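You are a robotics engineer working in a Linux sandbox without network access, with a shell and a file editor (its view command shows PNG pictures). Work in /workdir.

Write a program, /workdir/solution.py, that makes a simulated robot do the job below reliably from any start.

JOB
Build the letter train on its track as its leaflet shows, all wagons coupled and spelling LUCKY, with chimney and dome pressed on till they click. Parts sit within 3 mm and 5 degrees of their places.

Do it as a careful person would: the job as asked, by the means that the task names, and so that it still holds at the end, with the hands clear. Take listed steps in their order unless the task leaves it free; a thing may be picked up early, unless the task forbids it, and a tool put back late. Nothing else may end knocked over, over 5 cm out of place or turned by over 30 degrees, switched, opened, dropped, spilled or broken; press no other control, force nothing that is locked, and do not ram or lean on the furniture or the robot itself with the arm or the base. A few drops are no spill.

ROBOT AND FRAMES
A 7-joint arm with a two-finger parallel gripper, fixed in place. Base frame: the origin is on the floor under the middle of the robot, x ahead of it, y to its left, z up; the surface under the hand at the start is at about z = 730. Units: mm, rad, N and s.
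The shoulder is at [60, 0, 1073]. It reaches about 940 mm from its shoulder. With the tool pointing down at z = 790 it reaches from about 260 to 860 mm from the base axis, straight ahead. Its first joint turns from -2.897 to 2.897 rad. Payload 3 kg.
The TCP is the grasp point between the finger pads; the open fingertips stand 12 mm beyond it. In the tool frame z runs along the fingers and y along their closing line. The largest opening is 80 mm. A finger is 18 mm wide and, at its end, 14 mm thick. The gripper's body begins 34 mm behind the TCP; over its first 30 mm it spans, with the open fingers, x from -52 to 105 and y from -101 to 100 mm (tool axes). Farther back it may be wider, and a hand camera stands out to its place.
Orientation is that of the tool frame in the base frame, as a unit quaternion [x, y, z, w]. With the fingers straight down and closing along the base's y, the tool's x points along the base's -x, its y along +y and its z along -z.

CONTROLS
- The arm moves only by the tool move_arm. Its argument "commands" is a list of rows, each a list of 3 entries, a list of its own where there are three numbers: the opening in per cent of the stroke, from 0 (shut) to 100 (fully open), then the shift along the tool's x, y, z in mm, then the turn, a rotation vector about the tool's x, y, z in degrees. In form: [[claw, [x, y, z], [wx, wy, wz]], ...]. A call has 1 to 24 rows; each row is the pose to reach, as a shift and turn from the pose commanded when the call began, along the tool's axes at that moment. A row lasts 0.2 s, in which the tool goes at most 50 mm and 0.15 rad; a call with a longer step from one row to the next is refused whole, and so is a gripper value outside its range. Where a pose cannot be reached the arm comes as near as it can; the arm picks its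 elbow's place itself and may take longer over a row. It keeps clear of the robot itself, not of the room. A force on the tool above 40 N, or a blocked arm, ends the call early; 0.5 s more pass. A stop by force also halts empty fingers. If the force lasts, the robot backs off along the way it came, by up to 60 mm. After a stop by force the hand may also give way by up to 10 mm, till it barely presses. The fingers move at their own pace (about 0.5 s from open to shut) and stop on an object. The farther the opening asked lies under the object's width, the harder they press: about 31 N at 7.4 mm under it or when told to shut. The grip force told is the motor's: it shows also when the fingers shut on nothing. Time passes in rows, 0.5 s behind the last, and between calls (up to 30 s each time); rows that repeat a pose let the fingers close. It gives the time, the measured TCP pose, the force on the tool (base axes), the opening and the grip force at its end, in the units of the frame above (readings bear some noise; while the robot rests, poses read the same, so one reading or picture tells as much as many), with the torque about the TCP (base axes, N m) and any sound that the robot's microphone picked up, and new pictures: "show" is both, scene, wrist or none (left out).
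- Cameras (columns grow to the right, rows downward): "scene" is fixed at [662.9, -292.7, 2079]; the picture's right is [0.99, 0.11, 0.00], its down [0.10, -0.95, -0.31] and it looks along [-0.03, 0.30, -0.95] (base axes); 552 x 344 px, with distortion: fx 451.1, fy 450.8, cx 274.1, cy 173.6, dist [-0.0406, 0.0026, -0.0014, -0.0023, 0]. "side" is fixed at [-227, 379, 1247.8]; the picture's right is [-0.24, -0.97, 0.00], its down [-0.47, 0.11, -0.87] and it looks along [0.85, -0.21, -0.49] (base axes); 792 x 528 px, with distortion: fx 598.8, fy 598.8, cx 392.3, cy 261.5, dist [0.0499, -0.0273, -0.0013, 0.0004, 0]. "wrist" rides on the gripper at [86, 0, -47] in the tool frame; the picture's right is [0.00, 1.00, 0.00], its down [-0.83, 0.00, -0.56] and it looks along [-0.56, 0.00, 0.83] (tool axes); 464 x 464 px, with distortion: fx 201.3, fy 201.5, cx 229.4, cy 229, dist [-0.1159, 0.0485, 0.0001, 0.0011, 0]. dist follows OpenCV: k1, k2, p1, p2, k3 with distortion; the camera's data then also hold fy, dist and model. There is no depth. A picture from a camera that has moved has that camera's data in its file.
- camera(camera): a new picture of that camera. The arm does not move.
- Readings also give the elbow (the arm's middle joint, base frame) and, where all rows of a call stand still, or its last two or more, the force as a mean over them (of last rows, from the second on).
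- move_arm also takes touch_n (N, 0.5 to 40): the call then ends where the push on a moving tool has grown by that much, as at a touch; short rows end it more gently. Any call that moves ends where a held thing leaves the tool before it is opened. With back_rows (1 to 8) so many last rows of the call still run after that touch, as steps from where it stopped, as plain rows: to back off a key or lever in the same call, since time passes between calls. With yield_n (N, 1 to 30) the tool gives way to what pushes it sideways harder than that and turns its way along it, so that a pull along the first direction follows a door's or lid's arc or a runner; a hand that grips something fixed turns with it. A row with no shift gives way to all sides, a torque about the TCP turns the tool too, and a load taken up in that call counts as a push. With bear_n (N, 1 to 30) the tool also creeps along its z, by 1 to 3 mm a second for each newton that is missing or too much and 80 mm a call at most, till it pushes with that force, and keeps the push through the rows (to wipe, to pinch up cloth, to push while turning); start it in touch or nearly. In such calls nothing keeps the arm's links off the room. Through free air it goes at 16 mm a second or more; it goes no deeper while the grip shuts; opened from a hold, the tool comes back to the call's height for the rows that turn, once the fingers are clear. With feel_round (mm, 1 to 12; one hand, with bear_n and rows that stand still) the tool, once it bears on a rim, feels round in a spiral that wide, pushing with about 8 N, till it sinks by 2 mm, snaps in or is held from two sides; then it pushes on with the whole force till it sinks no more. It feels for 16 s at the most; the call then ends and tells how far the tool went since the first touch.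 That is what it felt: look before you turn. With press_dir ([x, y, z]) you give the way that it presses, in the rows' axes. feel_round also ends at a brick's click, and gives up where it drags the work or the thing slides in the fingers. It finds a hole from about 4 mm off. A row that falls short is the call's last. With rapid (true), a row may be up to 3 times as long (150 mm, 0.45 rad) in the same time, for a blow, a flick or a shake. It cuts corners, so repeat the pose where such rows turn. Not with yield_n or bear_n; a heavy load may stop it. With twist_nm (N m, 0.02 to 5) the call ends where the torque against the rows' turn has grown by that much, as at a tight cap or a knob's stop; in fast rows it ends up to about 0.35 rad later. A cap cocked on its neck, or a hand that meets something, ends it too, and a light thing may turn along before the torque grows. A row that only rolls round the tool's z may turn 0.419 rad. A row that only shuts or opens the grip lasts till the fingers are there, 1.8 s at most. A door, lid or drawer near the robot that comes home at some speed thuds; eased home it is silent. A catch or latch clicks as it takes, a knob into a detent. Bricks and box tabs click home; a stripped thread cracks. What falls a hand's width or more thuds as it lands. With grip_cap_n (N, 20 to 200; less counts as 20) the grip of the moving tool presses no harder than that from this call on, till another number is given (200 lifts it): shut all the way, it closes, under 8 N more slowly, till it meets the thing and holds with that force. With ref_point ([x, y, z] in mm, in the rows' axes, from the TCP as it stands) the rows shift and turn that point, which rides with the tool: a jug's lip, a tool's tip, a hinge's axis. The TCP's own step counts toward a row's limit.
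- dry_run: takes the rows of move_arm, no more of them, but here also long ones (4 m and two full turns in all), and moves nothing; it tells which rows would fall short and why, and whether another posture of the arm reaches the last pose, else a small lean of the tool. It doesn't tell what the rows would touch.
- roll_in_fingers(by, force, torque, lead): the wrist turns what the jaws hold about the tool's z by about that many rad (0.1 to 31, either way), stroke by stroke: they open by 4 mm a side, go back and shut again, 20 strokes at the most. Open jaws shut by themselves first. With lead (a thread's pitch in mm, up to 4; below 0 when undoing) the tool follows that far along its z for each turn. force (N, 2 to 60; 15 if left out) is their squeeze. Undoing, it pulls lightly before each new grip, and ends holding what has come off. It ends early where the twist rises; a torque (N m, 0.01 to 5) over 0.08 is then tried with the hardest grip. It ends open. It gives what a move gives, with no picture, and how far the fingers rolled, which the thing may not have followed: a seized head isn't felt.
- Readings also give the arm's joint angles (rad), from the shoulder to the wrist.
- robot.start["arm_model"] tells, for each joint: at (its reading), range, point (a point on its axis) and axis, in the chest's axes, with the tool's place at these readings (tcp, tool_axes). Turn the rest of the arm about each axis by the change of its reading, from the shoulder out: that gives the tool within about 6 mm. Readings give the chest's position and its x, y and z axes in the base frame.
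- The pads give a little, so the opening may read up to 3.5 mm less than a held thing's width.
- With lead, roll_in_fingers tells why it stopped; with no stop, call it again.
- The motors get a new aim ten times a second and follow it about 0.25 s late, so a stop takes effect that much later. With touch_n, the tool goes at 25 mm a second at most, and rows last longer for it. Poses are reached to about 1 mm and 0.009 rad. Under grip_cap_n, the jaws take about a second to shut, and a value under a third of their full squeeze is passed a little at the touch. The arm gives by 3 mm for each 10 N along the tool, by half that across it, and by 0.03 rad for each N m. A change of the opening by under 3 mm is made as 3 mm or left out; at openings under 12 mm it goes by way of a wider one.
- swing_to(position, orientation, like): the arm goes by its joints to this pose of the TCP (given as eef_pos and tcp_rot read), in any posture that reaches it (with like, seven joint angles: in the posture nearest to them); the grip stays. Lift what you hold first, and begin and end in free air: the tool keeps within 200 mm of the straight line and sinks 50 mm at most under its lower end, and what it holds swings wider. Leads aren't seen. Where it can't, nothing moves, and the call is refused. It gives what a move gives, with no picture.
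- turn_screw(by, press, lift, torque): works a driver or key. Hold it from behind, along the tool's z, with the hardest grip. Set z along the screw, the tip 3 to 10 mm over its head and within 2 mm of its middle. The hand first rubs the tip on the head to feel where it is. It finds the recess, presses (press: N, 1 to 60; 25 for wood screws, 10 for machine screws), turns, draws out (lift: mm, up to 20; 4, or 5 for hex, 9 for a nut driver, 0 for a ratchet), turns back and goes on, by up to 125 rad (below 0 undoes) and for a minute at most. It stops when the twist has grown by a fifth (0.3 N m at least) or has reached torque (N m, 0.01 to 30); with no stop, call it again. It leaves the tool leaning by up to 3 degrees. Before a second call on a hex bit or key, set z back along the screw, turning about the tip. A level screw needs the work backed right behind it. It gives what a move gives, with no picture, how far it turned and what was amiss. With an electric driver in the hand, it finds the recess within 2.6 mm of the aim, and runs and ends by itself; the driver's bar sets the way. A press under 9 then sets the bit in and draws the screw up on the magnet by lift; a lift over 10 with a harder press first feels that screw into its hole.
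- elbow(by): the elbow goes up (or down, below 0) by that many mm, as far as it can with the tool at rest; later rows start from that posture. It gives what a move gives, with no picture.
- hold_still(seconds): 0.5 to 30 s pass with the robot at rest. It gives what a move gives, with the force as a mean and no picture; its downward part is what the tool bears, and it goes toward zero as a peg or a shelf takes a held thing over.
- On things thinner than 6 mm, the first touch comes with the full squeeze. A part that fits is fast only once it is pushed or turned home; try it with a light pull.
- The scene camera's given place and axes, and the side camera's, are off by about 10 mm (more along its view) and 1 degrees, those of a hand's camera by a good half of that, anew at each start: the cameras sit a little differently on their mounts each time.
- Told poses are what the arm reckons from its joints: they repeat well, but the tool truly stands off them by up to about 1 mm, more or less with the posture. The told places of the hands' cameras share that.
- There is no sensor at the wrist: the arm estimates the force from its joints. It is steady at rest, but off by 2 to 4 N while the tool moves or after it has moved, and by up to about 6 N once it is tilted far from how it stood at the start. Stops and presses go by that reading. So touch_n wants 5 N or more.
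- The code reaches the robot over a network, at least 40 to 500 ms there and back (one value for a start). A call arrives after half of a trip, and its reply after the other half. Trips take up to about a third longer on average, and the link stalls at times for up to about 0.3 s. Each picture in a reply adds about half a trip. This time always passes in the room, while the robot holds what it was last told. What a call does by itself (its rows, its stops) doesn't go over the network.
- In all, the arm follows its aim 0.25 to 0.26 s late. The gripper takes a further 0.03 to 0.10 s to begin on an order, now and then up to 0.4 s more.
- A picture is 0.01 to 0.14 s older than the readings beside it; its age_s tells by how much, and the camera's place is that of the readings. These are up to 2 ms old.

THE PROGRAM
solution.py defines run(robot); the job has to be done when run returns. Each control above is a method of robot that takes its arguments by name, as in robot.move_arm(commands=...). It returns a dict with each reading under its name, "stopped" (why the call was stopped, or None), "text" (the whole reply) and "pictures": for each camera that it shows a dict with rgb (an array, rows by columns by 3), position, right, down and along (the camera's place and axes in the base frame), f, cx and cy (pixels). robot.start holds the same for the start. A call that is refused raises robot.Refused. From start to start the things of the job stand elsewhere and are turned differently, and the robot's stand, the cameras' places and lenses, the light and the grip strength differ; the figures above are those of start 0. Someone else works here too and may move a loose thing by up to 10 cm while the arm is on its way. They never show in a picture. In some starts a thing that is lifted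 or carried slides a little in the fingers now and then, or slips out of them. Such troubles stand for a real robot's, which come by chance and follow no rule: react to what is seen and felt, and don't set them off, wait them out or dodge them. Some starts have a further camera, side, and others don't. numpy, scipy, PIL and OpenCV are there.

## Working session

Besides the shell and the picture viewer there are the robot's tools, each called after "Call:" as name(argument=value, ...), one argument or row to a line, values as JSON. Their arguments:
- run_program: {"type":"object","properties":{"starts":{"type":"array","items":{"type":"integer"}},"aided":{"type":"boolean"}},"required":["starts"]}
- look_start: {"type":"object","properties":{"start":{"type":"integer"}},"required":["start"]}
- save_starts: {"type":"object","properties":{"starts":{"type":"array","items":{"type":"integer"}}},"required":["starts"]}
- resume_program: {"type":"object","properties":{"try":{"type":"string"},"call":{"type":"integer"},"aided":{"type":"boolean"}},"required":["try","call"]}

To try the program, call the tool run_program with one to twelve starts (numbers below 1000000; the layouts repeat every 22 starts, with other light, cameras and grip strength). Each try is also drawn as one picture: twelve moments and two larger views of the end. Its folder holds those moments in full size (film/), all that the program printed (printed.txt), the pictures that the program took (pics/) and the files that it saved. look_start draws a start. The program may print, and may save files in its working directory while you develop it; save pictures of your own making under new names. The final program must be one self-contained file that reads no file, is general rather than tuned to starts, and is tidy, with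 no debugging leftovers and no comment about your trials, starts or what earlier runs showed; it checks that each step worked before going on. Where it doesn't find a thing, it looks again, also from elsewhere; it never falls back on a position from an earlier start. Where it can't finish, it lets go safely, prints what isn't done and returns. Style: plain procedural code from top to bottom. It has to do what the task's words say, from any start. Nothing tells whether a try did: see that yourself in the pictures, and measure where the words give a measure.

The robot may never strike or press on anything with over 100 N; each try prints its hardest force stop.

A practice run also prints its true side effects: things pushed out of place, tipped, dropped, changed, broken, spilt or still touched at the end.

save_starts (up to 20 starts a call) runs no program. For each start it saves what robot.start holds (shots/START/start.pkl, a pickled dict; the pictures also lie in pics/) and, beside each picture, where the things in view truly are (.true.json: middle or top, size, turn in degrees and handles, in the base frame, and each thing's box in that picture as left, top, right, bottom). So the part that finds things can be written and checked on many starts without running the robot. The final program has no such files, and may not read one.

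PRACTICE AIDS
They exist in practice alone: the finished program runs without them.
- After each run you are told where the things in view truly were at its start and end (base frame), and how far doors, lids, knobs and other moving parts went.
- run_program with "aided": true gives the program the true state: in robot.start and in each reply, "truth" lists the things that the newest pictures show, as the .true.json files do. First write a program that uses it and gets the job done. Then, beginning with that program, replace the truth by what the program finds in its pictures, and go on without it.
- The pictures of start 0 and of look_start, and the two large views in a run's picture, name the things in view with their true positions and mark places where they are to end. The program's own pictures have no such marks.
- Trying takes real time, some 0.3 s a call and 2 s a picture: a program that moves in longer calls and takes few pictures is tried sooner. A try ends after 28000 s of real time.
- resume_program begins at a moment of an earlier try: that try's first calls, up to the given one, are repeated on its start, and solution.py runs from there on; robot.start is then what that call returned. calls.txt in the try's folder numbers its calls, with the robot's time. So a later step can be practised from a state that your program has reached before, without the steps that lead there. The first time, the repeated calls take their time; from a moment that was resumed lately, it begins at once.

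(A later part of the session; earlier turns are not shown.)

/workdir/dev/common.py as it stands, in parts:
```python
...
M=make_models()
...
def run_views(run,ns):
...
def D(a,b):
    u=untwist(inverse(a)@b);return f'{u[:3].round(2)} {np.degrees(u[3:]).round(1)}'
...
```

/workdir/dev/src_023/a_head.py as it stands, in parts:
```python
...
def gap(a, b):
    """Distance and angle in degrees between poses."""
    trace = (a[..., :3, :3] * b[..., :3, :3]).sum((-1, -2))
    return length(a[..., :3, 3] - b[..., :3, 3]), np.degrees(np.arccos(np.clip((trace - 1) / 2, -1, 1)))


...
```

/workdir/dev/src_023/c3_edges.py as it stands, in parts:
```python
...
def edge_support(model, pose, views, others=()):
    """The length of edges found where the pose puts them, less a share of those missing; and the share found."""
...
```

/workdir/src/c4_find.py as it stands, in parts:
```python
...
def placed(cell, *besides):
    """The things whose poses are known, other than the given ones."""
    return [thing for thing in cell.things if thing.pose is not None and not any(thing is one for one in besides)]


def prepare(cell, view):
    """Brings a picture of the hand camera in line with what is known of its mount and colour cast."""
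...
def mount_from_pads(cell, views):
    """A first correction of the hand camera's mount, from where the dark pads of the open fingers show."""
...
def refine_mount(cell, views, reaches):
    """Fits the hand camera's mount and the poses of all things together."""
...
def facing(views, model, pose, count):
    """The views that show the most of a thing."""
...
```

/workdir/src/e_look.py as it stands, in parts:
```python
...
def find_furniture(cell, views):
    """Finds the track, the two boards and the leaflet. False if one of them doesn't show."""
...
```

```bash
cd /workdir; sed -n 30,60p dev/common.py | cut -c1-260; sed -n 1,34p src/c4_find.py; cat src/c3_edges.py; grep "^mount" runs/029_start250/log.txt | cut -c1-700
```

```text
    s=shots[ns[-1]]
    cell=Bag(things=[Bag(name=a,model=M[a],pose=p,seated=False,doubtful=False,last_seen=None,seat=None) for a,p in s['things'] if a],mount=s['mount'] if ns[-1]>20 else st['mount'],white=st['white'],bench=st['bench'],lens=st['lens'],held=None,table=TABLE,models
    cell.arm=make_arm(pickle.load(open(f"/workdir/shots/{int(run.split('start')[1])%22}/start.pkl",'rb')))
    V=[]
    for n in ns:
        j=json.load(open(fs[n-1][:-3]+'json'));j['rgb']=cv2.imread(fs[n-1])[...,::-1].copy();v=make_view(j);v.raw=j['rgb'];v.width=shots[n]['width'];v.tool=shots[n]['tool'];V.append(prepare(cell,v))
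    return cell,V
def D(a,b):
    u=untwist(inverse(a)@b);return f'{u[:3].round(2)} {np.degrees(u[3:]).round(1)}'
def F(f): return 'None' if f is None else f'm{f.merit:.0f} p{f.paint:.2f} s{f.shown:.2f} e{f.edges:.2f}'
def resurvey(run,n=15):
    cell,V=run_views(run,list(range(1,n+1)))
    cell.things=[Bag(name=a,model=M[a],pose=None,seated=False,doubtful=False,last_seen=None,seat=None) for a in ["track", "engine board", "letter board", "leaflet", "chassis", "cab", "L", "boiler", "K",*["wagon"] * 5, "Y", "C", "dome", "U", "roof", "chimney"]]
    cell.mount=np.eye(4);cell.mount=mount_from_pads(cell,V)
    ok=find_furniture(cell,[prepare(cell,v) for v in V]);refine_mount(cell,V,(5,4,3,3,2,2))
    return cell,[prepare(cell,v) for v in V],ok
# ---------------------------------------------------------------- finding things

PADS = np.array([(3, -44.6, 3.3), (3, 44.6, 3.3)])
LEVEL = stiffness((30, 30, .6), (.06, .06, 10))
ROTATIONS = Rotation.random(1500, random_state=1).as_matrix()
FLIPS = frame(rotation=[np.eye(3), *(turn(axis, angle) for axis in (X, Y, Z) for angle in (90, 180, 270)),
                        *(turn(axis, 180) for axis in (X + Y, X - Y))])


def placed(cell, *besides):
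    """The things whose poses are known, other than the given ones."""
    return [thing for thing in cell.things if thing.pose is not None and not any(thing is one for one in besides)]


def prepare(cell, view):
    """Brings a picture of the hand camera in line with what is known of its mount and colour cast."""
    view.pose = view.told @ cell.mount
    tool = view.told @ inverse(cell.lens)
    hidden = np.zeros(view.image.shape[:2], np.uint8)
    draw_hulls(hidden, view, tool, [solid.corners for solid in hand_solids(view.width, 1)[:6]])
    palm = project(view, apply(inverse(view.pose) @ tool, grid([20], np.arange(-90, 91, 10), [-33])))
    cv2.fillPoly(hidden, [np.vstack([palm, view.size * (2, 2), view.size * (-1, 2)]).astype(np.int32)], 1)
    view.hidden = cv2.dilate(hidden, np.ones((5, 5))) > 0
    label_pixels(view, cell.white)
    rays = rays_of(view, grid(np.arange(0, view.size[1], 4), np.arange(0, view.size[0], 4))[:, ::-1] + 1.5)
    for thing in placed(cell):
        if thing.model.paint in (BOARD, WOOD):
            seen = inverse(thing.pose) @ view.pose
            wooden = np.isfinite(cast(thing.model, seen[:3, 3], rays @ seen[:3, :3].T)[0]).astype(np.uint8)
            wooden = cv2.resize(cv2.erode(wooden.reshape(-1, (view.size[0] + 3) // 4), None), view.size)
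            view.labels[(wooden > 0) & (view.labels == GREY)] = BLACK
    return view


def stiffness(shift, degrees):
    """How firmly a pose is known, from its likely error along and about the thing's own axes."""
    return np.diag(1 / np.r_[np.broadcast_to(shift, 3), np.radians(np.broadcast_to(degrees, 3))] ** 2)


def adjoint(pose):
    rotation, position = pose[:3, :3], pose[:3, 3]
    return np.block([[rotation, np.cross(position, rotation.T).T], [np.zeros((3, 3)), rotation]])


def visible_edges(view, model, pose, others):
    """Indices of the model's edge points that the view shows, and which of them are on an outline."""
    edges, eye = model.edges, apply(inverse(pose), view.pose[:3, 3])
    toward = unit(eye - edges.points)
    left, right = (toward * edges.left).sum(1), (toward * edges.right).sum(1)
    outline = left * right < 0
    points = apply(inverse(view.pose) @ pose, edges.points)
    pixels = project(view, points)
    index = np.flatnonzero(np.where(edges.sharp, np.maximum(left, right) > .05, outline) & (points[:, 2] > 20)
                           & (pixels > 4).all(1) & (pixels < view.size - 5).all(1))
    index = index[~view.hidden[tuple(pixels[index].astype(int).T[::-1])]]
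    for body, body_pose, slack in [(model, pose, .6)] + [(other.model, other.pose, 1.5) for other in others]:
        relative = inverse(body_pose) @ pose
        origin, targets = apply(relative, eye), apply(relative, edges.points[index])
        rays = unit(targets - origin)
        near = np.flatnonzero(length(np.cross(rays, body.middle - origin)) < body.radius)
        if len(near):
            index = np.delete(index, near[cast(body, origin, rays[near])[0] < length(targets[near] - origin) - slack])
    return index, outline[index]


def match_edges(view, model, pose, index, reach):
    """Seeks the picture's edge across each edge point: its offset in pixels, and how the pose would move it."""
    seen = inverse(view.pose) @ pose
    local = model.edges.points[index]
    pixels = project(view, apply(seen, local))
    rates = np.stack([(project(view, apply(seen, local + .02 * axis)) - pixels) / .02 for axis in np.eye(3)], 2)
    along = (rates @ model.edges.tangents[index, :, None])[..., 0]
    span, along = length(along) * model.edges.share[index], unit(along)
    across = along[:, ::-1] * (-1, 1)
    offsets = np.arange(-reach - 1, reach + 1.01, .5)
    samples = pixels[:, None] + offsets[:, None] * across[:, None]
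    profile = sum(look_up(view.image, samples + aside * along[:, None]) for aside in (-.8, 0, .8)) / 3
    slope = length(profile[:, 3:] - profile[:, :-3]) / 1.5
    offsets, middle = offsets[2:-3] + .25, slope[:, 1:-1]
    peaks = (middle >= slope[:, :-2]) & (middle > slope[:, 2:])
    best = (peaks * middle / (middle + 15) * np.exp(-.5 * (offsets / (.6 * reach)) ** 2)).argmax(1)
    rows = np.arange(len(best))
    before, peak, after = slope[rows, best], slope[rows, best + 1], slope[rows, best + 2]
    offset = offsets[best] + .25 * (before - after) / np.minimum(before - 2 * peak + after, -1e-6)
    push = (across[:, None] @ rates)[:, 0]
    return Bag(offset=np.where(peaks[rows, best], offset, reach), rates=np.c_[push, np.cross(local, push)], span=span,
               clear=peaks[rows, best] * peak ** 2 / (peak ** 2 + 7 ** 2))


def edge_equations(view, model, pose, index, reach):
    """Normal equations for a small twist of the pose, allowing for the view's own small error."""
    match = match_edges(view, model, pose, index, reach)
    weight = 3 * match.clear * np.minimum(match.span / 2.5, 1) / (1 + (match.offset / (.4 * reach)) ** 2) ** 2
    matrix, vector = match.rates.T @ (match.rates * weight[:, None]), match.rates.T @ (weight * match.offset)
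    lever = adjoint(inverse(pose) @ view.pose)
    soften = np.linalg.inv(np.eye(6) + matrix @ lever @ np.linalg.inv(stiffness(.12, .03)) @ lever.T)
    return soften @ matrix, soften @ vector, lever


def refine(model, pose, views, others=(), firm=None, reaches=(5, 4, 3, 2, 2)):
    """The pose that lays the model's edges on the pictures', held to the given pose by firm."""
    firm = stiffness(8, 20) if firm is None else firm
    start, visible = pose, []
    for count, reach in enumerate(reaches):
        if count % 2 == 0:
            visible = [(view, visible_edges(view, model, pose, others)[0]) for view in views]
        matrix, vector = firm.copy(), -firm @ untwist(inverse(start) @ pose)
        for view, index in visible:
            if len(index) > 4:
                more_matrix, more_vector, _ = edge_equations(view, model, pose, index, reach)
                matrix, vector = matrix + more_matrix, vector + more_vector
        pose = pose @ twist(np.linalg.solve(matrix, vector))
    return pose


def edge_support(model, pose, views, others=()):
    """The length of edges found where the pose puts them, less a share of those missing; and the share found."""
    found, expected = 0, 1e-6
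    for view in views:
        index, outline = visible_edges(view, model, pose, others)
        if len(index) > 4:
            match = match_edges(view, model, pose, index, 2)
            found += (match.span * match.clear * np.exp(-(match.offset / .8) ** 2)).sum()
            expected += (match.span * np.where(outline, 1, .6)).sum()
    return found - .35 * expected, found / expected


mount [  1.04  -2.37 -13.82] [-0.8  0.5  0.4] white [-0.01 -0.04] [('track', '[ -6.57 -10.76   0.01] [  -0.    -0.  -179.8]'), ('engine board', '[-427.27 -191.37   -2.37] [-0.   0.1 -8.1]'), ('letter board', '[  17.42 -240.46   -0.8 ] [ 0.   0.1 -2.9]'), ('leaflet', '[-74.71  89.94   1.82] [ 0.  -0.1 -1.8]')]
```

```bash
cd /workdir/dev; cat > m1.py <<'E'
from common import *
run=sys.argv[1]
cell,V=run_views(run,list(range(1,16)))
cell.things=[Bag(name=a,model=M[a],pose=None,seated=False,doubtful=False,last_seen=None,seat=None) for a in ["track", "engine board", "letter board", "leaflet", "chassis", "cab", "L", "boiler", "K",*["wagon"] * 5, "Y", "C", "dome", "U", "roof", "chimney"]]
cell.mount=np.eye(4);cell.mount=mount_from_pads(cell,V);print('pads',D(np.eye(4),cell.mount))
ok=find_furniture(cell,[prepare(cell,v) for v in V])
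def rep(): print(D(np.eye(4),cell.mount),[(t.name[:3],round(t.pose[2,3]-730,1),round(edge_support(t.model,t.pose,facing(V,t.model,t.pose,8),placed(cell,t))[1],2)) for t in placed(cell)])
rep()
for k in range(5):
    refine_mount(cell,V,(5,4,3,3,2,2));rep()
for k in range(4):
    refine_mount(cell,V,(10,8,6,5,4,3,2,2));rep()
E
python m1.py 029_start250; python m1.py 029_start262 | head -5;  python pv.py /workdir/runs/029_start250 16 19 22 25 28 31 -o
```

```text
pads [  3.63  -1.13 -13.25] [0. 0. 0.]
[  3.63  -1.13 -13.25] [0. 0. 0.] [('tra', np.float64(-3.4), np.float64(0.49)), ('eng', np.float64(-3.7), np.float64(0.37)), ('let', np.float64(-1.6), np.float64(0.26)), ('lea', np.float64(-3.0), np.float64(0.37))]
[  1.04  -2.37 -13.82] [-0.8  0.5  0.4] [('tra', np.float64(0.0), np.float64(0.7)), ('eng', np.float64(-2.4), np.float64(0.46)), ('let', np.float64(-0.8), np.float64(0.38)), ('lea', np.float64(1.8), np.float64(0.61))]
[  3.    -1.06 -12.88] [-0.8  0.4  0.4] [('tra', np.float64(-0.1), np.float64(1.07)), ('eng', np.float64(-1.1), np.float64(0.7)), ('let', np.float64(-0.8), np.float64(0.74)), ('lea', np.float64(2.0), np.float64(0.64))]
[  3.16  -0.95 -12.93] [-0.8  0.4  0.4] [('tra', np.float64(-0.1), np.float64(1.13)), ('eng', np.float64(-0.9), np.float64(0.71)), ('let', np.float64(-0.6), np.float64(0.74)), ('lea', np.float64(2.0), np.float64(0.65))]
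[  3.17  -0.94 -12.93] [-0.8  0.4  0.4] [('tra', np.float64(-0.1), np.float64(1.13)), ('eng', np.float64(-0.9), np.float64(0.71)), ('let', np.float64(-0.6), np.float64(0.74)), ('lea', np.float64(2.0), np.float64(0.65))]
[  3.17  -0.94 -12.93] [-0.8  0.4  0.4] [('tra', np.float64(-0.1), np.float64(1.13)), ('eng', np.float64(-0.9), np.float64(0.71)), ('let', np.float64(-0.6), np.float64(0.74)), ('lea', np.float64(2.0), np.float64(0.65))]
[  3.16  -0.95 -12.93] [-0.8  0.4  0.4] [('tra', np.float64(-0.1), np.float64(1.13)), ('eng', np.float64(-0.9), np.float64(0.71)), ('let', np.float64(-0.6), np.float64(0.74)), ('lea', np.float64(2.0), np.float64(0.64))]
[  3.16  -0.95 -12.93] [-0.8  0.4  0.4] [('tra', np.float64(-0.1), np.float64(1.13)), ('eng', np.float64(-0.9), np.float64(0.71)), ('let', np.float64(-0.6), np.float64(0.74)), ('lea', np.float64(2.0), np.float64(0.64))]
[  3.16  -0.95 -12.93] [-0.8  0.4  0.4] [('tra', np.float64(-0.1), np.float64(1.13)), ('eng', np.float64(-0.9), np.float64(0.71)), ('let', np.float64(-0.6), np.float64(0.74)), ('lea', np.float64(2.0), np.float64(0.64))]
[  3.17  -0.95 -12.93] [-0.8  0.4  0.4] [('tra', np.float64(-0.1), np.float64(1.13)), ('eng', np.float64(-0.9), np.float64(0.71)), ('let', np.float64(-0.6), np.float64(0.74)), ('lea', np.float64(2.0), np.float64(0.64))]
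pads [ 6.8   7.61 13.5 ] [0. 0. 0.]
[ 6.8   7.61 13.5 ] [0. 0. 0.] [('tra', np.float64(-1.7), np.float64(0.56)), ('eng', np.float64(-0.7), np.float64(0.34)), ('let', np.float64(-1.0), np.float64(0.41)), ('lea', np.float64(0.7), np.float64(0.29))]
[ 6.91  8.87 12.99] [0.1 0.3 0.1] [('tra', np.float64(0.6), np.float64(1.08)), ('eng', np.float64(-0.3), np.float64(0.74)), ('let', np.float64(0.1), np.float64(0.67)), ('lea', np.float64(-0.2), np.float64(0.29))]
[ 6.9   8.96 12.87] [0.1 0.3 0.1] [('tra', np.float64(0.7), np.float64(1.08)), ('eng', np.float64(-0.1), np.float64(0.74)), ('let', np.float64(0.3), np.float64(0.67)), ('lea', np.float64(-0.6), np.float64(0.3))]
[ 6.91  9.01 12.79] [0.1 0.3 0.1] [('tra', np.float64(0.8), np.float64(1.08)), ('eng', np.float64(-0.0), np.float64(0.74)), ('let', np.float64(0.4), np.float64(0.67)), ('lea', np.float64(-1.0), np.float64(0.3))]
```

View /tmp/v.png

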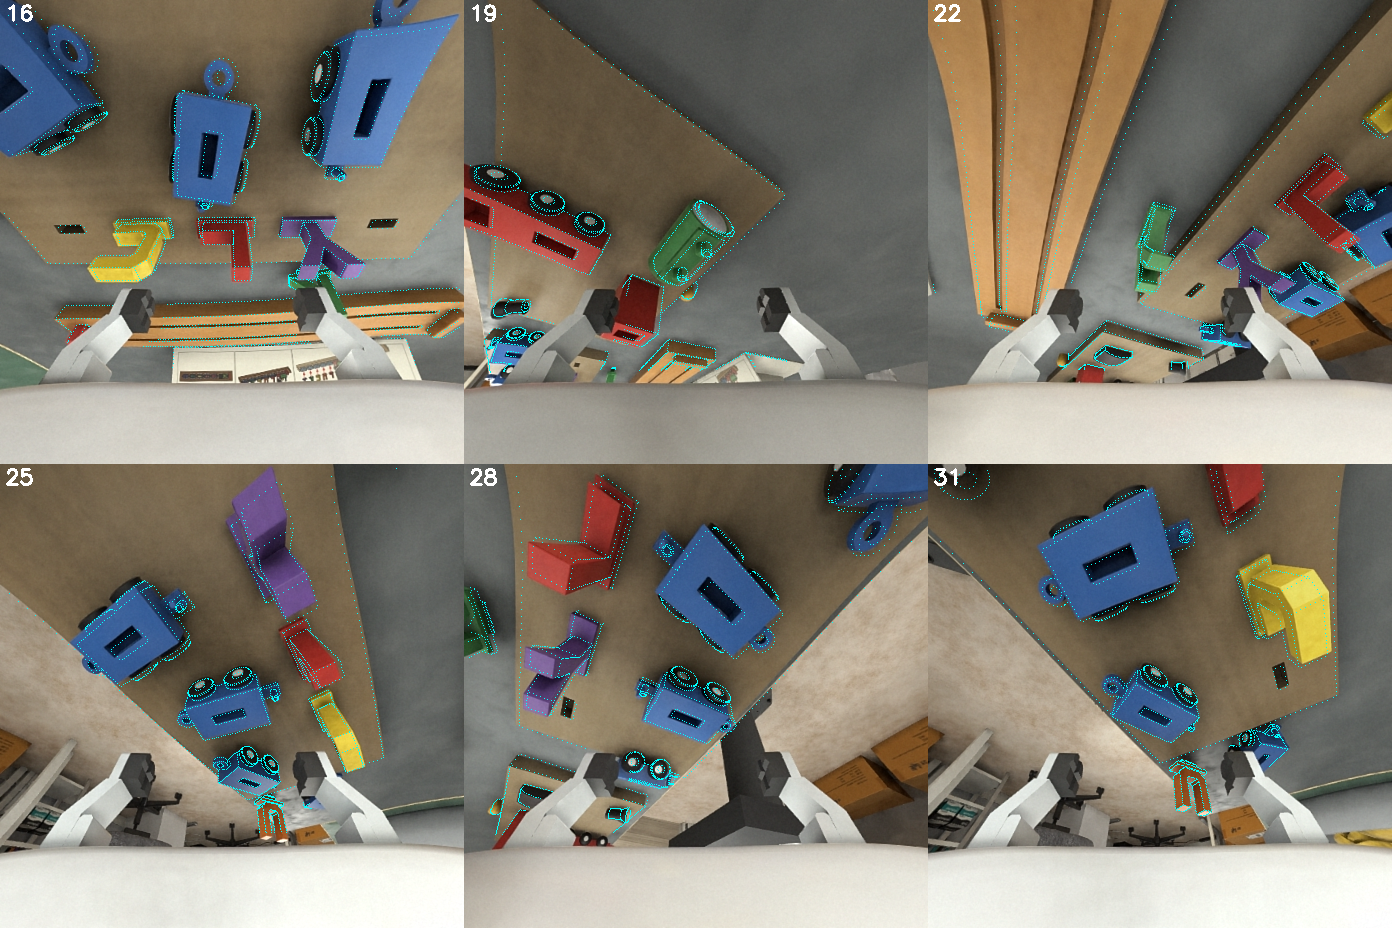

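```bash
cd /workdir/dev; cat > m2.py <<'E'
from common import *
import copy
for run in sys.argv[1:]:
    run=os.path.basename(run)
    cell,V=run_views(run,list(range(1,16)));old=cell.mount
    cell.things=[Bag(name=a,model=M[a],pose=None,seated=False,doubtful=False,last_seen=None,seat=None) for a in ["track", "engine board", "letter board", "leaflet"]]
    cell.mount=np.eye(4);cell.mount=mount_from_pads(cell,V);pads=cell.mount
    ok=find_furniture(cell,[prepare(cell,v) for v in V])
    t0=time.time();steps=[]
    for k in range(6):
        b=cell.mount
        refine_mount(cell,V,(10,8,6,5,4,3) if k==0 else (4,3,2,2));steps.append(round(float(gap(b,cell.mount)[0]),2))
        if steps[-1]<.1: break
    print(run[:3],run[9:],'pads',D(cell.mount,pads),'old',D(cell.mount,old),steps,[round(float(edge_support(t.model,t.pose,facing(V,t.model,t.pose,8),placed(cell,t))[1]),2) for t in placed(cell)],round(time.time()-t0),flush=True)
E
ls -d ../runs/02[6-9]_* | xargs -n 20 -P 2 python m2.py
```

```text
026 125 pads [-0.24 -1.14 -0.95] [-0.4  0.1  0.1] old [ 0.   -0.01 -0.01] [-0. -0.  0.] [1.44, 0.09] [1.02, 0.68, 0.6, 0.65] 0
028 225 pads [-1.16  1.01  0.49] [0.2 0.8 0.3] old [-0.34 -0.12  0.11] [-0.   0.1  0. ] [1.62, 0.05] [1.09, 0.71, 0.6, 0.64] 0
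026 128 pads [ 0.26  0.86 -0.86] [ 0.6 -0.2  0. ] old [ 0.   -0.01  0.  ] [-0. -0. -0.] [1.3, 0.08] [1.09, 0.8, 0.71, 0.78] 0
028 227 pads [-0.24  0.71 -1.05] [0.2 0.3 0.6] old [-0.01  0.03 -0.02] [0. 0. 0.] [1.35, 0.09] [1.06, 0.75, 0.66, 0.68] 0
028 229 pads [ 0.03 -1.59  0.78] [ 0.2 -0.2  0.4] old [-0.01 -0.04  0.  ] [-0. -0.  0.] [1.67, 0.14, 0.01] [0.93, 0.62, 0.57, 0.58] 1
026 129 pads [-0.25 -0.26 -0.45] [0.  0.3 0.4] old [-0.02 -0.01  0.03] [-0.  0.  0.] [0.54, 0.07] [1.08, 0.67, 0.66, 0.67] 0
026 130 pads [ 0.31 -0.27  0.13] [-0.  -0.2  0.3] old [ 0.   -0.    0.01] [-0. -0.  0.] [0.42, 0.04] [1.12, 0.79, 0.69, 0.67] 0
026 131 pads [ 0.08 -0.18 -0.2 ] [ 0.2 -0.   0.5] old [-0.  0. -0.] [0. 0. 0.] [0.27, 0.05] [1.07, 0.73, 0.63, 0.65] 0
026 134 pads [-0.2  -1.35  0.86] [-0.5 -0.  -0.2] old [ 0.01 -0.02 -0.02] [-0. -0. -0.] [1.5, 0.12, 0.0] [1.15, 0.77, 0.67, 0.62] 1
026 135 pads [ 0.03 -0.09 -0.21] [-0.1 -0.  -0.1] old [-0.  0. -0.] [-0.  0. -0.] [0.19, 0.07] [1.11, 0.74, 0.64, 0.78] 1
026 143 pads [-0.35 -0.52 -1.02] [-0.   0.3  0. ] old [-0.    0.   -0.01] [-0.  0. -0.] [1.09, 0.11, 0.0] [1.1, 0.8, 0.56, 0.71] 1
027 129 pads [-0.31 -0.28 -0.47] [0.  0.3 0.4] old [-0.01  0.37 -0.46] [0. 0. 0.] [0.58, 0.09] [1.11, 0.67, 0.66, 0.67] 0
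027 144 pads [-1.03 -1.33  0.22] [-0.4  0.2 -0.4] old [-0.   -0.02  0.02] [-0.  0. -0.] [1.67, 0.12, 0.0] [1.05, 0.76, 0.74, 0.8] 1
027 146 pads [-0.26  0.22 -1.04] [ 0.2 -0.2 -0.5] old [-0.    0.02 -0.02] [ 0. -0. -0.] [1.09, 0.06] [1.12, 0.77, 0.69, 0.69] 0
027 148 pads [-0.25 -0.18 -0.96] [-0.   0.2  0.4] old [-0.02  0.5  -0.4 ] [ 0.  0. -0.] [1.01, 0.09] [1.11, 0.74, 0.75, 0.58] 1
027 150 pads [-0.02  0.01  0.38] [-0.  -0.  -0.1] old [ 0.   -0.    0.01] [ 0. -0. -0.] [0.42, 0.05] [1.11, 0.83, 0.72, 0.76] 1
027 152 pads [ 0.18  0.56 -0.69] [0.2 0.  0.6] old [0.   0.   0.01] [0. 0. 0.] [0.89, 0.04] [1.09, 0.81, 0.7, 0.68] 1
027 155 pads [ 0.62 -0.26 -0.57] [-0.4 -0.2  0.7] old [ 0.01  0.3  -0.3 ] [ 0. -0.  0.] [0.81, 0.07] [1.11, 0.75, 0.7, 0.69] 1
027 157 pads [-0.42  0.66 -0.43] [0.6 0.3 0. ] old [ 0.    0.06 -0.05] [ 0. -0.  0.] [0.89, 0.09] [1.11, 0.77, 0.62, 0.71] 1
027 160 pads [-1.46  0.58 -0.33] [ 0.2  0.5 -0.5] old [ 0.02  0.33 -0.38] [ 0. -0.  0.] [1.59, 0.15, 0.1, 0.07] [1.11, 0.79, 0.71, 0.6] 1
027 162 pads [-1.19 -0.92 -0.19] [ 0.   0.2 -0.4] old [-0.   -0.01  0.01] [-0.  0. -0.] [1.5, 0.05] [1.11, 0.75, 0.7, 0.65] 1
028 220 pads [-0.43  0.35 -0.2 ] [0.1 0.  0.3] old [ 0.    0.13 -0.2 ] [-0. -0. -0.] [0.64, 0.07] [1.11, 0.72, 0.68, 0.31] 1
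028 224 pads [0.19 0.2  0.14] [ 0.3 -0.4 -0.3] old [ 0.    0.   -0.01] [ 0. -0. -0.] [0.34, 0.06] [1.14, 0.77, 0.68, 0.73] 1Traceback (most recent call last):
  File "/workdir/dev/m2.py", line 5, in <module>
    cell,V=run_views(run,list(range(1,16)));old=cell.mount
           ~~~~~~~~~^^^^^^^^^^^^^^^^^^^^^^^
  File "/workdir/dev/common.py", line 35, in run_views
    j=json.load(open(fs[n-1][:-3]+'json'));j['rgb']=cv2.imread(fs[n-1])[...,::-1].copy();v=make_view(j);v.raw=j['rgb'];v.width=shots[n]['width'];v.tool=shots[n]['tool'];V.append(prepare(cell,v))
                                                                                                                               ~~~~~^^^
KeyError: 1
```

```bash
cd /workdir/dev; ls -d ../runs/028_start23[1-9] ../runs/028_start241 ../runs/029_* | xargs -n 1 -P 2 python m2.py 2>&1 | grep -v "^ \|Traceback" | cut -c1-170
```

```text
028 231 pads [ 1.2  -1.18 -0.58] [-0.4 -0.6  0.2] old [ 0.01 -0.    0.  ] [-0. -0.  0.] [1.75, 0.09] [1.12, 0.81, 0.6, 0.71] 1
028 232 pads [-1.03 -1.19 -0.05] [-0.5  0.2  0. ] old [-0.   -0.03  0.02] [-0.  0.  0.] [1.52, 0.1, 0.01] [1.04, 0.71, 0.67, 0.71] 1
028 233 pads [-0.07 -0.15  0.14] [-0.1 -0.1 -0.2] old [ 0. -0.  0.] [ 0. -0. -0.] [0.21, 0.06] [1.09, 0.74, 0.69, 0.76] 1
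028 235 pads [ 0.21 -0.25 -0.94] [ 0.1 -0.2 -0.1] old [ 0.    0.39 -0.54] [ 0.  0. -0.] [0.95, 0.06] [1.07, 0.72, 0.64, 0.8] 1
028 241 pads [ 0.54 -0.44 -0.32] [-0.2 -0.2  0. ] old [ 0.   -0.01  0.  ] [-0. -0.  0.] [0.7, 0.07] [1.08, 0.8, 0.69, 0.7] 1
028 237 pads [ 1.5  -0.28  0.35] [-0.1 -0.5  0.5] old [ 0.01 -0.01  0.02] [ 0. -0.  0.] [1.56, 0.09] [1.04, 0.68, 0.7, 0.75] 1
029 253 pads [ 0.13 -0.44 -0.41] [-0.3 -0.1  0.4] old [ 0.   -0.01  0.  ] [-0. -0.  0.] [0.46, 0.16, 0.01] [1.1, 0.81, 0.6, 0.71] 1
029 250 pads [ 0.47 -0.18 -0.32] [ 0.8 -0.4 -0.4] old [-2.13 -1.4  -0.93] [ 0.1  0.1 -0. ] [0.65, 0.08] [1.13, 0.71, 0.74, 0.64] 1
029 258 pads [-1.36  0.46 -0.43] [0.4 0.5 0.4] old [-0.04 -0.06  0.07] [0. 0. 0.] [1.58, 0.18, 0.04] [1.11, 0.71, 0.77, 0.6] 1
029 255 pads [-1.84  0.33 -1.15] [ 0.1  0.7 -0.3] old [-0.01  0.01 -0.02] [ 0.  0. -0.] [2.08, 0.17, 0.0] [1.04, 0.69, 0.62, 0.7] 1
029 260 pads [ 0.39 -1.45  0.01] [-0.4 -0.3 -0.1] old [ 0.   -0.01  0.01] [-0. -0.  0.] [1.46, 0.04] [1.1, 0.8, 0.69, 0.73] 1
029 262 pads [-0.1  -0.86  0.02] [-0.1 -0.4 -0.1] old [ 0.02  0.4  -0.48] [ 0. -0. -0.] [1.42, 0.24, 0.48, 0.02] [1.08, 0.74, 0.66, 0.85] 1
029 263 pads [ 0.24  0.75 -0.1 ] [ 0.6 -0.2 -0.1] old [-0.01  0.02 -0.01] [ 0.  0. -0.] [0.82, 0.03] [1.08, 0.76, 0.67, 0.74] 0
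029 275 pads [-0.57 -0.59  0.31] [-0.1 -0.  -0.2] old [-0.   -0.01  0.01] [ 0.  0. -0.] [0.81, 0.07] [1.1, 0.8, 0.62, 0.69] 1
029 297 pads [-0.82  0.06 -0.61] [-0.1  0.2 -0.3] old [-0.    0.01 -0.01] [-0.  0. -0.] [0.99, 0.05] [1.06, 0.79, 0.58, 0.73] 0
029 319 pads [-1.74 -0.68 -0.2 ] [-0.4  0.3 -1. ] old [-0.02  0.   -0.  ] [-0.  0. -0.] [1.88, 0.05] [1.13, 0.85, 0.63, 0.72] 0
```

```bash
cd /workdir && wc -l src/*.py && cat src/e_look.py | head -120
```

```text
    89 src/a_head.py
   238 src/b_models.py
    38 src/c1_camera.py
   122 src/c2_colour.py
    93 src/c3_edges.py
   192 src/c4_find.py
   275 src/d_arm.py
   245 src/e_look.py
   294 src/f_plan.py
   281 src/g_work.py
   144 src/h_track.py
   217 src/i_job.py
  2228 total
# ---------------------------------------------------------------- looking

STATIONS = np.array([(-440, -150), (-235, -150), (-30, -150), (175, -150), (380, -150), (540, -120), (400, 20),
                     (130, 0), (-130, 0), (-400, 20), (-600, -150)])


def take_view(cell):
    view = make_view(cell.robot.camera(camera="wrist")["pictures"]["wrist"])
    view.width = cell.width
    return prepare(cell, view)


def inspect(cell, target, distance, count, earlier=()):
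    """Pictures of a point from about that distance, from sides that differ as much as the arm allows."""
    open_wide(cell)
    bearing, rise, offset, scale = grid(np.arange(0, 360, 15), (35, 50, 65, 80), (6, 22, 38), (1, 1.4)).T
    lean = 90 - rise - offset
    rotations = turn(Z, bearing) @ turn(Y, 180 - lean)
    sights = rotations @ np.stack([-np.sin(np.radians(offset)), 0 * offset, np.cos(np.radians(offset))], 1)[..., None]
    sights = sights[..., 0]
    eyes = target - sights * distance * scale[:, None]
    poses = frame(eyes - rotations @ cell.lens[:3, 3], rotations)
    joints, strain = solve_joints(cell.arm, poses)
    heights = map_heights(cell, 10)
    way = target + np.linspace(.3, .7, 20)[:, None, None] * (eyes - target)
    hidden = (way[..., 2] < heights[map_cells(way)] - 12).any(0)
    cost = strain + np.abs(lean) / 50 + np.abs(rise - 52) / 50 + 2 * (scale - 1) + 2 * hidden
    cost[headroom(heights, poses, carried_points(cell)) < 14] = np.inf
    used, views = [unit(target - view.told[:3, 3]) for view in earlier], []
    for _ in range(count + 3):
        if len(views) == count or not np.isfinite(cost).any():
            break
        alike = np.max([np.maximum(sights @ sight, .45) for sight in used], 0) if used else 0
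        best = np.argmin(cost + 6 * alike + .25 * length(joints - cell.joints))
        cost[best] = np.inf
        if travel(cell, poses[best], joints[best]):
            views.append(take_view(cell))
            used.append(sights[best])
    return views


def parts_of(cell):
    return [thing for thing in cell.things if not thing.model.flat]


def middle_of(thing):
    return apply(thing.pose, thing.model.middle)


def riders_of(cell, base):
    """All that sits on a thing, each after what it sits on."""
    direct = [part for part in parts_of(cell) if part.seated and part.seat.base is base]
    return direct + [rider for part in direct for rider in riders_of(cell, part)]


def home_of(thing):
    """Where a thing belongs, counted from the track as it lies."""
    return home_of(thing.seat.base) @ thing.seat.offset if thing.seat else thing.pose


def vehicle_of(part):
    return vehicle_of(part.seat.base) if part.seat.base.seat else part


def is_sound(fit):
    """Whether enough of a thing's edges are found; the better its paint shows, the fewer will do."""
    return fit is not None and fit.edges > (
        .52 if fit.shown < .15 else np.interp(fit.paint, (.1, .2, .7, .9), (.6, .45, .45, .36)))


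def is_belied(fit):
    """Whether the pictures show the place of a thing, and not the thing."""
    return fit is not None and fit.paint < 0 and (fit.shown > .3 and fit.edges < .45 or fit.shown > .15 and fit.edges < .3)


def refit(cell, thing, views, firm=None, reaches=(5, 4, 3, 2, 2)):
    """A fit of a thing about where it is thought to be; None if the views don't show that place."""
    model, others = thing.model, placed(cell, thing)
    views = facing(views, model, thing.pose, 6)
    if views:
        pose = refine(model, thing.pose, views, others, firm, reaches)
        return judge(model, pose, views, others, gather_evidence(views, model, others, middle_of(thing)))


def update(cell, thing, views, firm=None):
    """Corrects a thing's pose from the views; False if they don't bear it out."""
    fit = refit(cell, thing, views, firm)
    if is_sound(fit):
        thing.pose = fit.pose
    return is_sound(fit)


def hold_of(thing):
    """How firmly a thing that others sit on is held to its known pose."""
    return stiffness((.3, 1, .4), (.1, .05, .15)) if thing.model.flat else stiffness((1.5, 1.5, .4), (.5, .5, 1.5))


def shift_track(cell, track, pose):
    """Takes the track to lie in that pose, with all that stands on it."""
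    change = pose @ inverse(track.pose)
    for thing in [track] + riders_of(cell, track):
        thing.pose = change @ thing.pose


def follow_track(cell, views):
    """Finds the track again if it has been shoved a little to one side."""
    track = named(cell, "track")[0]
    fit = refit(cell, track, views, hold_of(track))
    if fit and fit.edges < .65:
        shoved = refit(cell, track, views, stiffness((.5, 5, .3), (.06, .06, 2)), (14, 10, 8, 6, 4, 3, 2, 2))
        if shoved.edges > max(fit.edges + .15, .6):
            shift_track(cell, track, shoved.pose)


def follow_vehicle(cell, vehicle, views):
    """Finds how far a vehicle has rolled along the track, by its own edges and those of all that it carries.

    They are taken to sit as last seen, or exactly as they should if the pictures agree better with that.
    """
    parts, along = [vehicle] + riders_of(cell, vehicle), vehicle.seat.base.pose[:3, 0]
```

```bash
cd /workdir && cat dev/m2.py && grep -n "def refine_mount" -A45 src/c4_find.py
```

```text
from common import *
import copy
for run in sys.argv[1:]:
    run=os.path.basename(run)
    cell,V=run_views(run,list(range(1,16)));old=cell.mount
    cell.things=[Bag(name=a,model=M[a],pose=None,seated=False,doubtful=False,last_seen=None,seat=None) for a in ["track", "engine board", "letter board", "leaflet"]]
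    cell.mount=np.eye(4);cell.mount=mount_from_pads(cell,V);pads=cell.mount
    ok=find_furniture(cell,[prepare(cell,v) for v in V])
    t0=time.time();steps=[]
    for k in range(6):
        b=cell.mount
        refine_mount(cell,V,(10,8,6,5,4,3) if k==0 else (4,3,2,2));steps.append(round(float(gap(b,cell.mount)[0]),2))
        if steps[-1]<.1: break
    print(run[:3],run[9:],'pads',D(cell.mount,pads),'old',D(cell.mount,old),steps,[round(float(edge_support(t.model,t.pose,facing(V,t.model,t.pose,8),placed(cell,t))[1]),2) for t in placed(cell)],round(time.time()-t0),flush=True)
53:def refine_mount(cell, views, reaches):
54-    """Fits the hand camera's mount and the poses of all things together."""
55-    things, first = placed(cell), cell.mount
56-    for count, reach in enumerate(reaches):
57-        if count % 2 == 0:
58-            visible = [(number, view, visible_edges(view, thing.model, thing.pose, placed(cell, thing))[0])
59-                       for number, thing in enumerate(things) for view in facing(views, thing.model, thing.pose, 8)]
60-        matrix, vector = np.zeros((6 + 6 * len(things),) * 2), np.zeros(6 + 6 * len(things))
61-        matrix[:6, :6] = stiffness(2, .6)
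62-        vector[:6] = -matrix[:6, :6] @ untwist(inverse(first) @ cell.mount)
63-        for number, thing in enumerate(things):
64-            own = slice(6 + 6 * number, 12 + 6 * number)
65-            matrix[own, own] = LEVEL if thing.model.flat else stiffness(3, 6)
66-            if thing.model.flat:
67-                vector[own] = -LEVEL @ untwist(inverse(levelled(thing.pose)) @ thing.pose)
68-        for number, view, index in visible:
69-            if len(index) > 4:
70-                more_matrix, more_vector, lever = edge_equations(view, things[number].model, things[number].pose, index, reach)
71-                link, own = np.c_[-lever, np.eye(6)], np.r_[0:6, 6 + 6 * number:12 + 6 * number]
72-                matrix[np.ix_(own, own)] += link.T @ more_matrix @ link
73-                vector[own] += link.T @ more_vector
74-        steps = twist(np.linalg.solve(matrix, vector).reshape(-1, 6))
75-        cell.mount = cell.mount @ steps[0]
76-        for thing, step in zip(things, steps[1:]):
77-            thing.pose = thing.pose @ step
78-        for view in views:
79-            view.pose = view.told @ cell.mount
80-
81-
82-def levelled(pose):
83-    return frame((*pose[:2, 3], TABLE), turn(Z, np.degrees(np.arctan2(pose[1, 0], pose[0, 0]))))
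84-
85-
86-def facing(views, model, pose, count):
87-    """The views that show the most of a thing."""
88-    shown = []
89-    for view in views:
90-        points = apply(inverse(view.pose) @ pose, model.probes.points[::7])
91-        pixels = np.clip(project(view, points), 0, view.size - 1).astype(int)
92-        free = (pixels > 0).all(1) & (pixels < view.size - 1).all(1) & ~view.hidden[pixels[:, 1], pixels[:, 0]]
93-        shown.append((free * (points[:, 2] > 20) / length(points)).mean())
94-    return [views[index] for index in np.argsort(shown)[::-1][:count] if shown[index] > .25 * max(shown) > 0]
95-
96-
97-def find_flat(model, views, guesses, others):
98-    """The best place for a flat thing near any of the guesses, and the share of it that the pictures bear out."""
```

```bash
cd /workdir && sed -n 120,245p src/e_look.py
```

```text
    parts, along = [vehicle] + riders_of(cell, vehicle), vehicle.seat.base.pose[:3, 0]
    nearby = [facing(views, part.model, part.pose, 4) for part in parts]

    def roll(way):
        poses, by = way
        for part, pose in zip(parts, poses):
            part.pose = shifted(pose, by * along)
        return sum(edge_support(part.model, part.pose, near, placed(cell, part))[0] for part, near in zip(parts, nearby)) - abs(by)

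    roll(max(product(([part.pose for part in parts], list(map(home_of, parts))), np.arange(-6, 6.1, .6)), key=roll))


def examine(cell, part, expected=False):
    """Takes close pictures of a part and finds anew how it lies. Gives the views, or None if the part is lost."""
    model, others, place = part.model, placed(cell, part), middle_of(part)
    views = inspect(cell, place, 105 + model.radius, 3)
    fits = [refit(cell, part, views)]
    if not (expected and is_sound(fits[0]) and fits[0].edges > .6):
        fits.append(search_near(model, place, views, others, gather_evidence(views, model, others, place)))
    fit = max(filter(None, fits), key=lambda fit: fit.merit, default=None)
    if not is_sound(fit):
        return lose(part)
    part.pose = fit.pose
    return views


def find_bench(cell):
    """The track's rough place, as a frame that has the robot on its -y side. None if no picture shows it."""
    span = np.arange(-900, 901, 40)
    guesses = level_poses(frame(Z * TABLE), span, span, np.arange(0, 360, 12))
    guesses = guesses[np.abs(length(guesses[:, :2, 3]) - 600) < 330]
    pictures = list(cell.robot.start["pictures"].values())
    for bearing in (40, -10, -60, 90, None):
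        views = [make_view(picture) for picture in pictures]
        for view in views:
            view.hidden = np.zeros(view.image.shape[:2], bool)
            label_pixels(view, find_white([view]))
        pose, share = find_flat(cell.models["track"], views, guesses, [])
        if share > .13:
            return pose @ frame(rotation=turn(Z, 180 * (apply(inverse(pose), cell.arm.shoulder)[1] > 0)))
        if bearing is not None:
            lookout = frame(rotation=turn(Z, bearing)) @ frame((430, 0, 1150), turn(Y, 180) @ turn(Z, 180))
            travel(cell, lookout, solve_joints(cell.arm, lookout[None])[0][0])
            pictures = [cell.robot.camera(camera=name)["pictures"][name] for name in ("scene", "wrist")]


def tour(cell, stations):
    """Pictures of these (x, y) of the bench."""
    return [view for x, y in stations for view in inspect(cell, apply(cell.bench, (x, y, 25)), 260, 3)]


def find_furniture(cell, views):
    """Finds the track, the two boards and the leaflet. False if one of them doesn't show."""
    def find(name, xs, ys, headings=np.arange(-18, 19, 6)):
        thing = named(cell, name)[0]
        model, others = thing.model, placed(cell, thing)
        pose, share = find_flat(model, views, level_poses(cell.bench, xs, ys, headings), others)
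        thing.pose = refine(model, pose, facing(views, model, pose, 8), others, LEVEL, (8, 6, 4, 3))
        shares.append(share)
        return apply(inverse(cell.bench), thing.pose[:3, 3])[0]

    shares, xs, ys = [], np.arange(-600, 401, 25), np.arange(-300, -80, 25)
    find("track", np.arange(-140, 141, 20), np.arange(-120, 121, 20), (-12, 0, 12, 168, 180, 192))
    one = find("engine board", xs, ys)
    between = (one + find("engine board", xs[np.abs(xs - one) > 340], ys)) / 2
    find("engine board", between - np.arange(150, 301, 25), ys)
    find("letter board", between + np.arange(150, 301, 25), ys)
    find("leaflet", np.arange(-300, 301, 25), np.arange(20, 260, 20))
    return min(shares[:-1]) > .08 and shares[-1] > .02


def take_stock(cell, views):
    """Drops the poses that the views speak against, and searches them for every part that is missing."""
    for part in parts_of(cell):
        if part.pose is not None and part is not cell.held and is_belied(refit(cell, part, views)):
            lose(part)
    for part in parts_of(cell):
        if part.pose is None:
            fit = search(cell, part, views)
            if fit and fit.edges > .2 and fit.merit > 0:
                part.pose, part.doubtful = fit.pose, fit.edges < .55 or fit.paint < .3
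    for part in parts_of(cell):
        if part.pose is not None and part.doubtful:
            part.doubtful = False
            examine(cell, part)


def survey(cell):
    """Finds all things, and learns how the hand camera sits. False if the track can't be found."""
    cell.bench = find_bench(cell)
    if cell.bench is None:
        return False
    things = cell.things
    cell.things = [Bag(model=cell.models["leaflet"], pose=cell.bench @ frame((x, 60, 0))) for x in (-200, 200)]
    cell.things += [Bag(model=join_slab(), pose=cell.bench @ frame((x, y, 0))) for x, y in grid((-400, 0, 400), [-150])]
    views = tour(cell, STATIONS[:5])
    cell.things = things
    cell.white, cell.mount = find_white(views), mount_from_pads(cell, views)
    if not find_furniture(cell, [prepare(cell, view) for view in views]):
        return False
    refine_mount(cell, views, (5, 4, 3, 3, 2, 2))
    take_stock(cell, [prepare(cell, view) for view in views])
    return True


def join_slab():
    return Bag(skin=Bag(points=grid(np.arange(-200, 200, 8), np.arange(-220, 220, 8), [80])), paint=None)


def look_for(cell, part):
    """Looks for a lost part: around where it was last seen, then all over the bench and beyond. True if found."""
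    stations = list(STATIONS)
    if part.last_seen is not None:
        last = apply(inverse(cell.bench), part.last_seen)[:2]
        stations = [last] + sorted(stations, key=lambda station: length(station - last))
    for station in stations:
        take_stock(cell, tour(cell, [station]))
        if part.pose is not None:
            return True
    return False


def named(cell, name):
    return [thing for thing in cell.things if thing.name == name]
```

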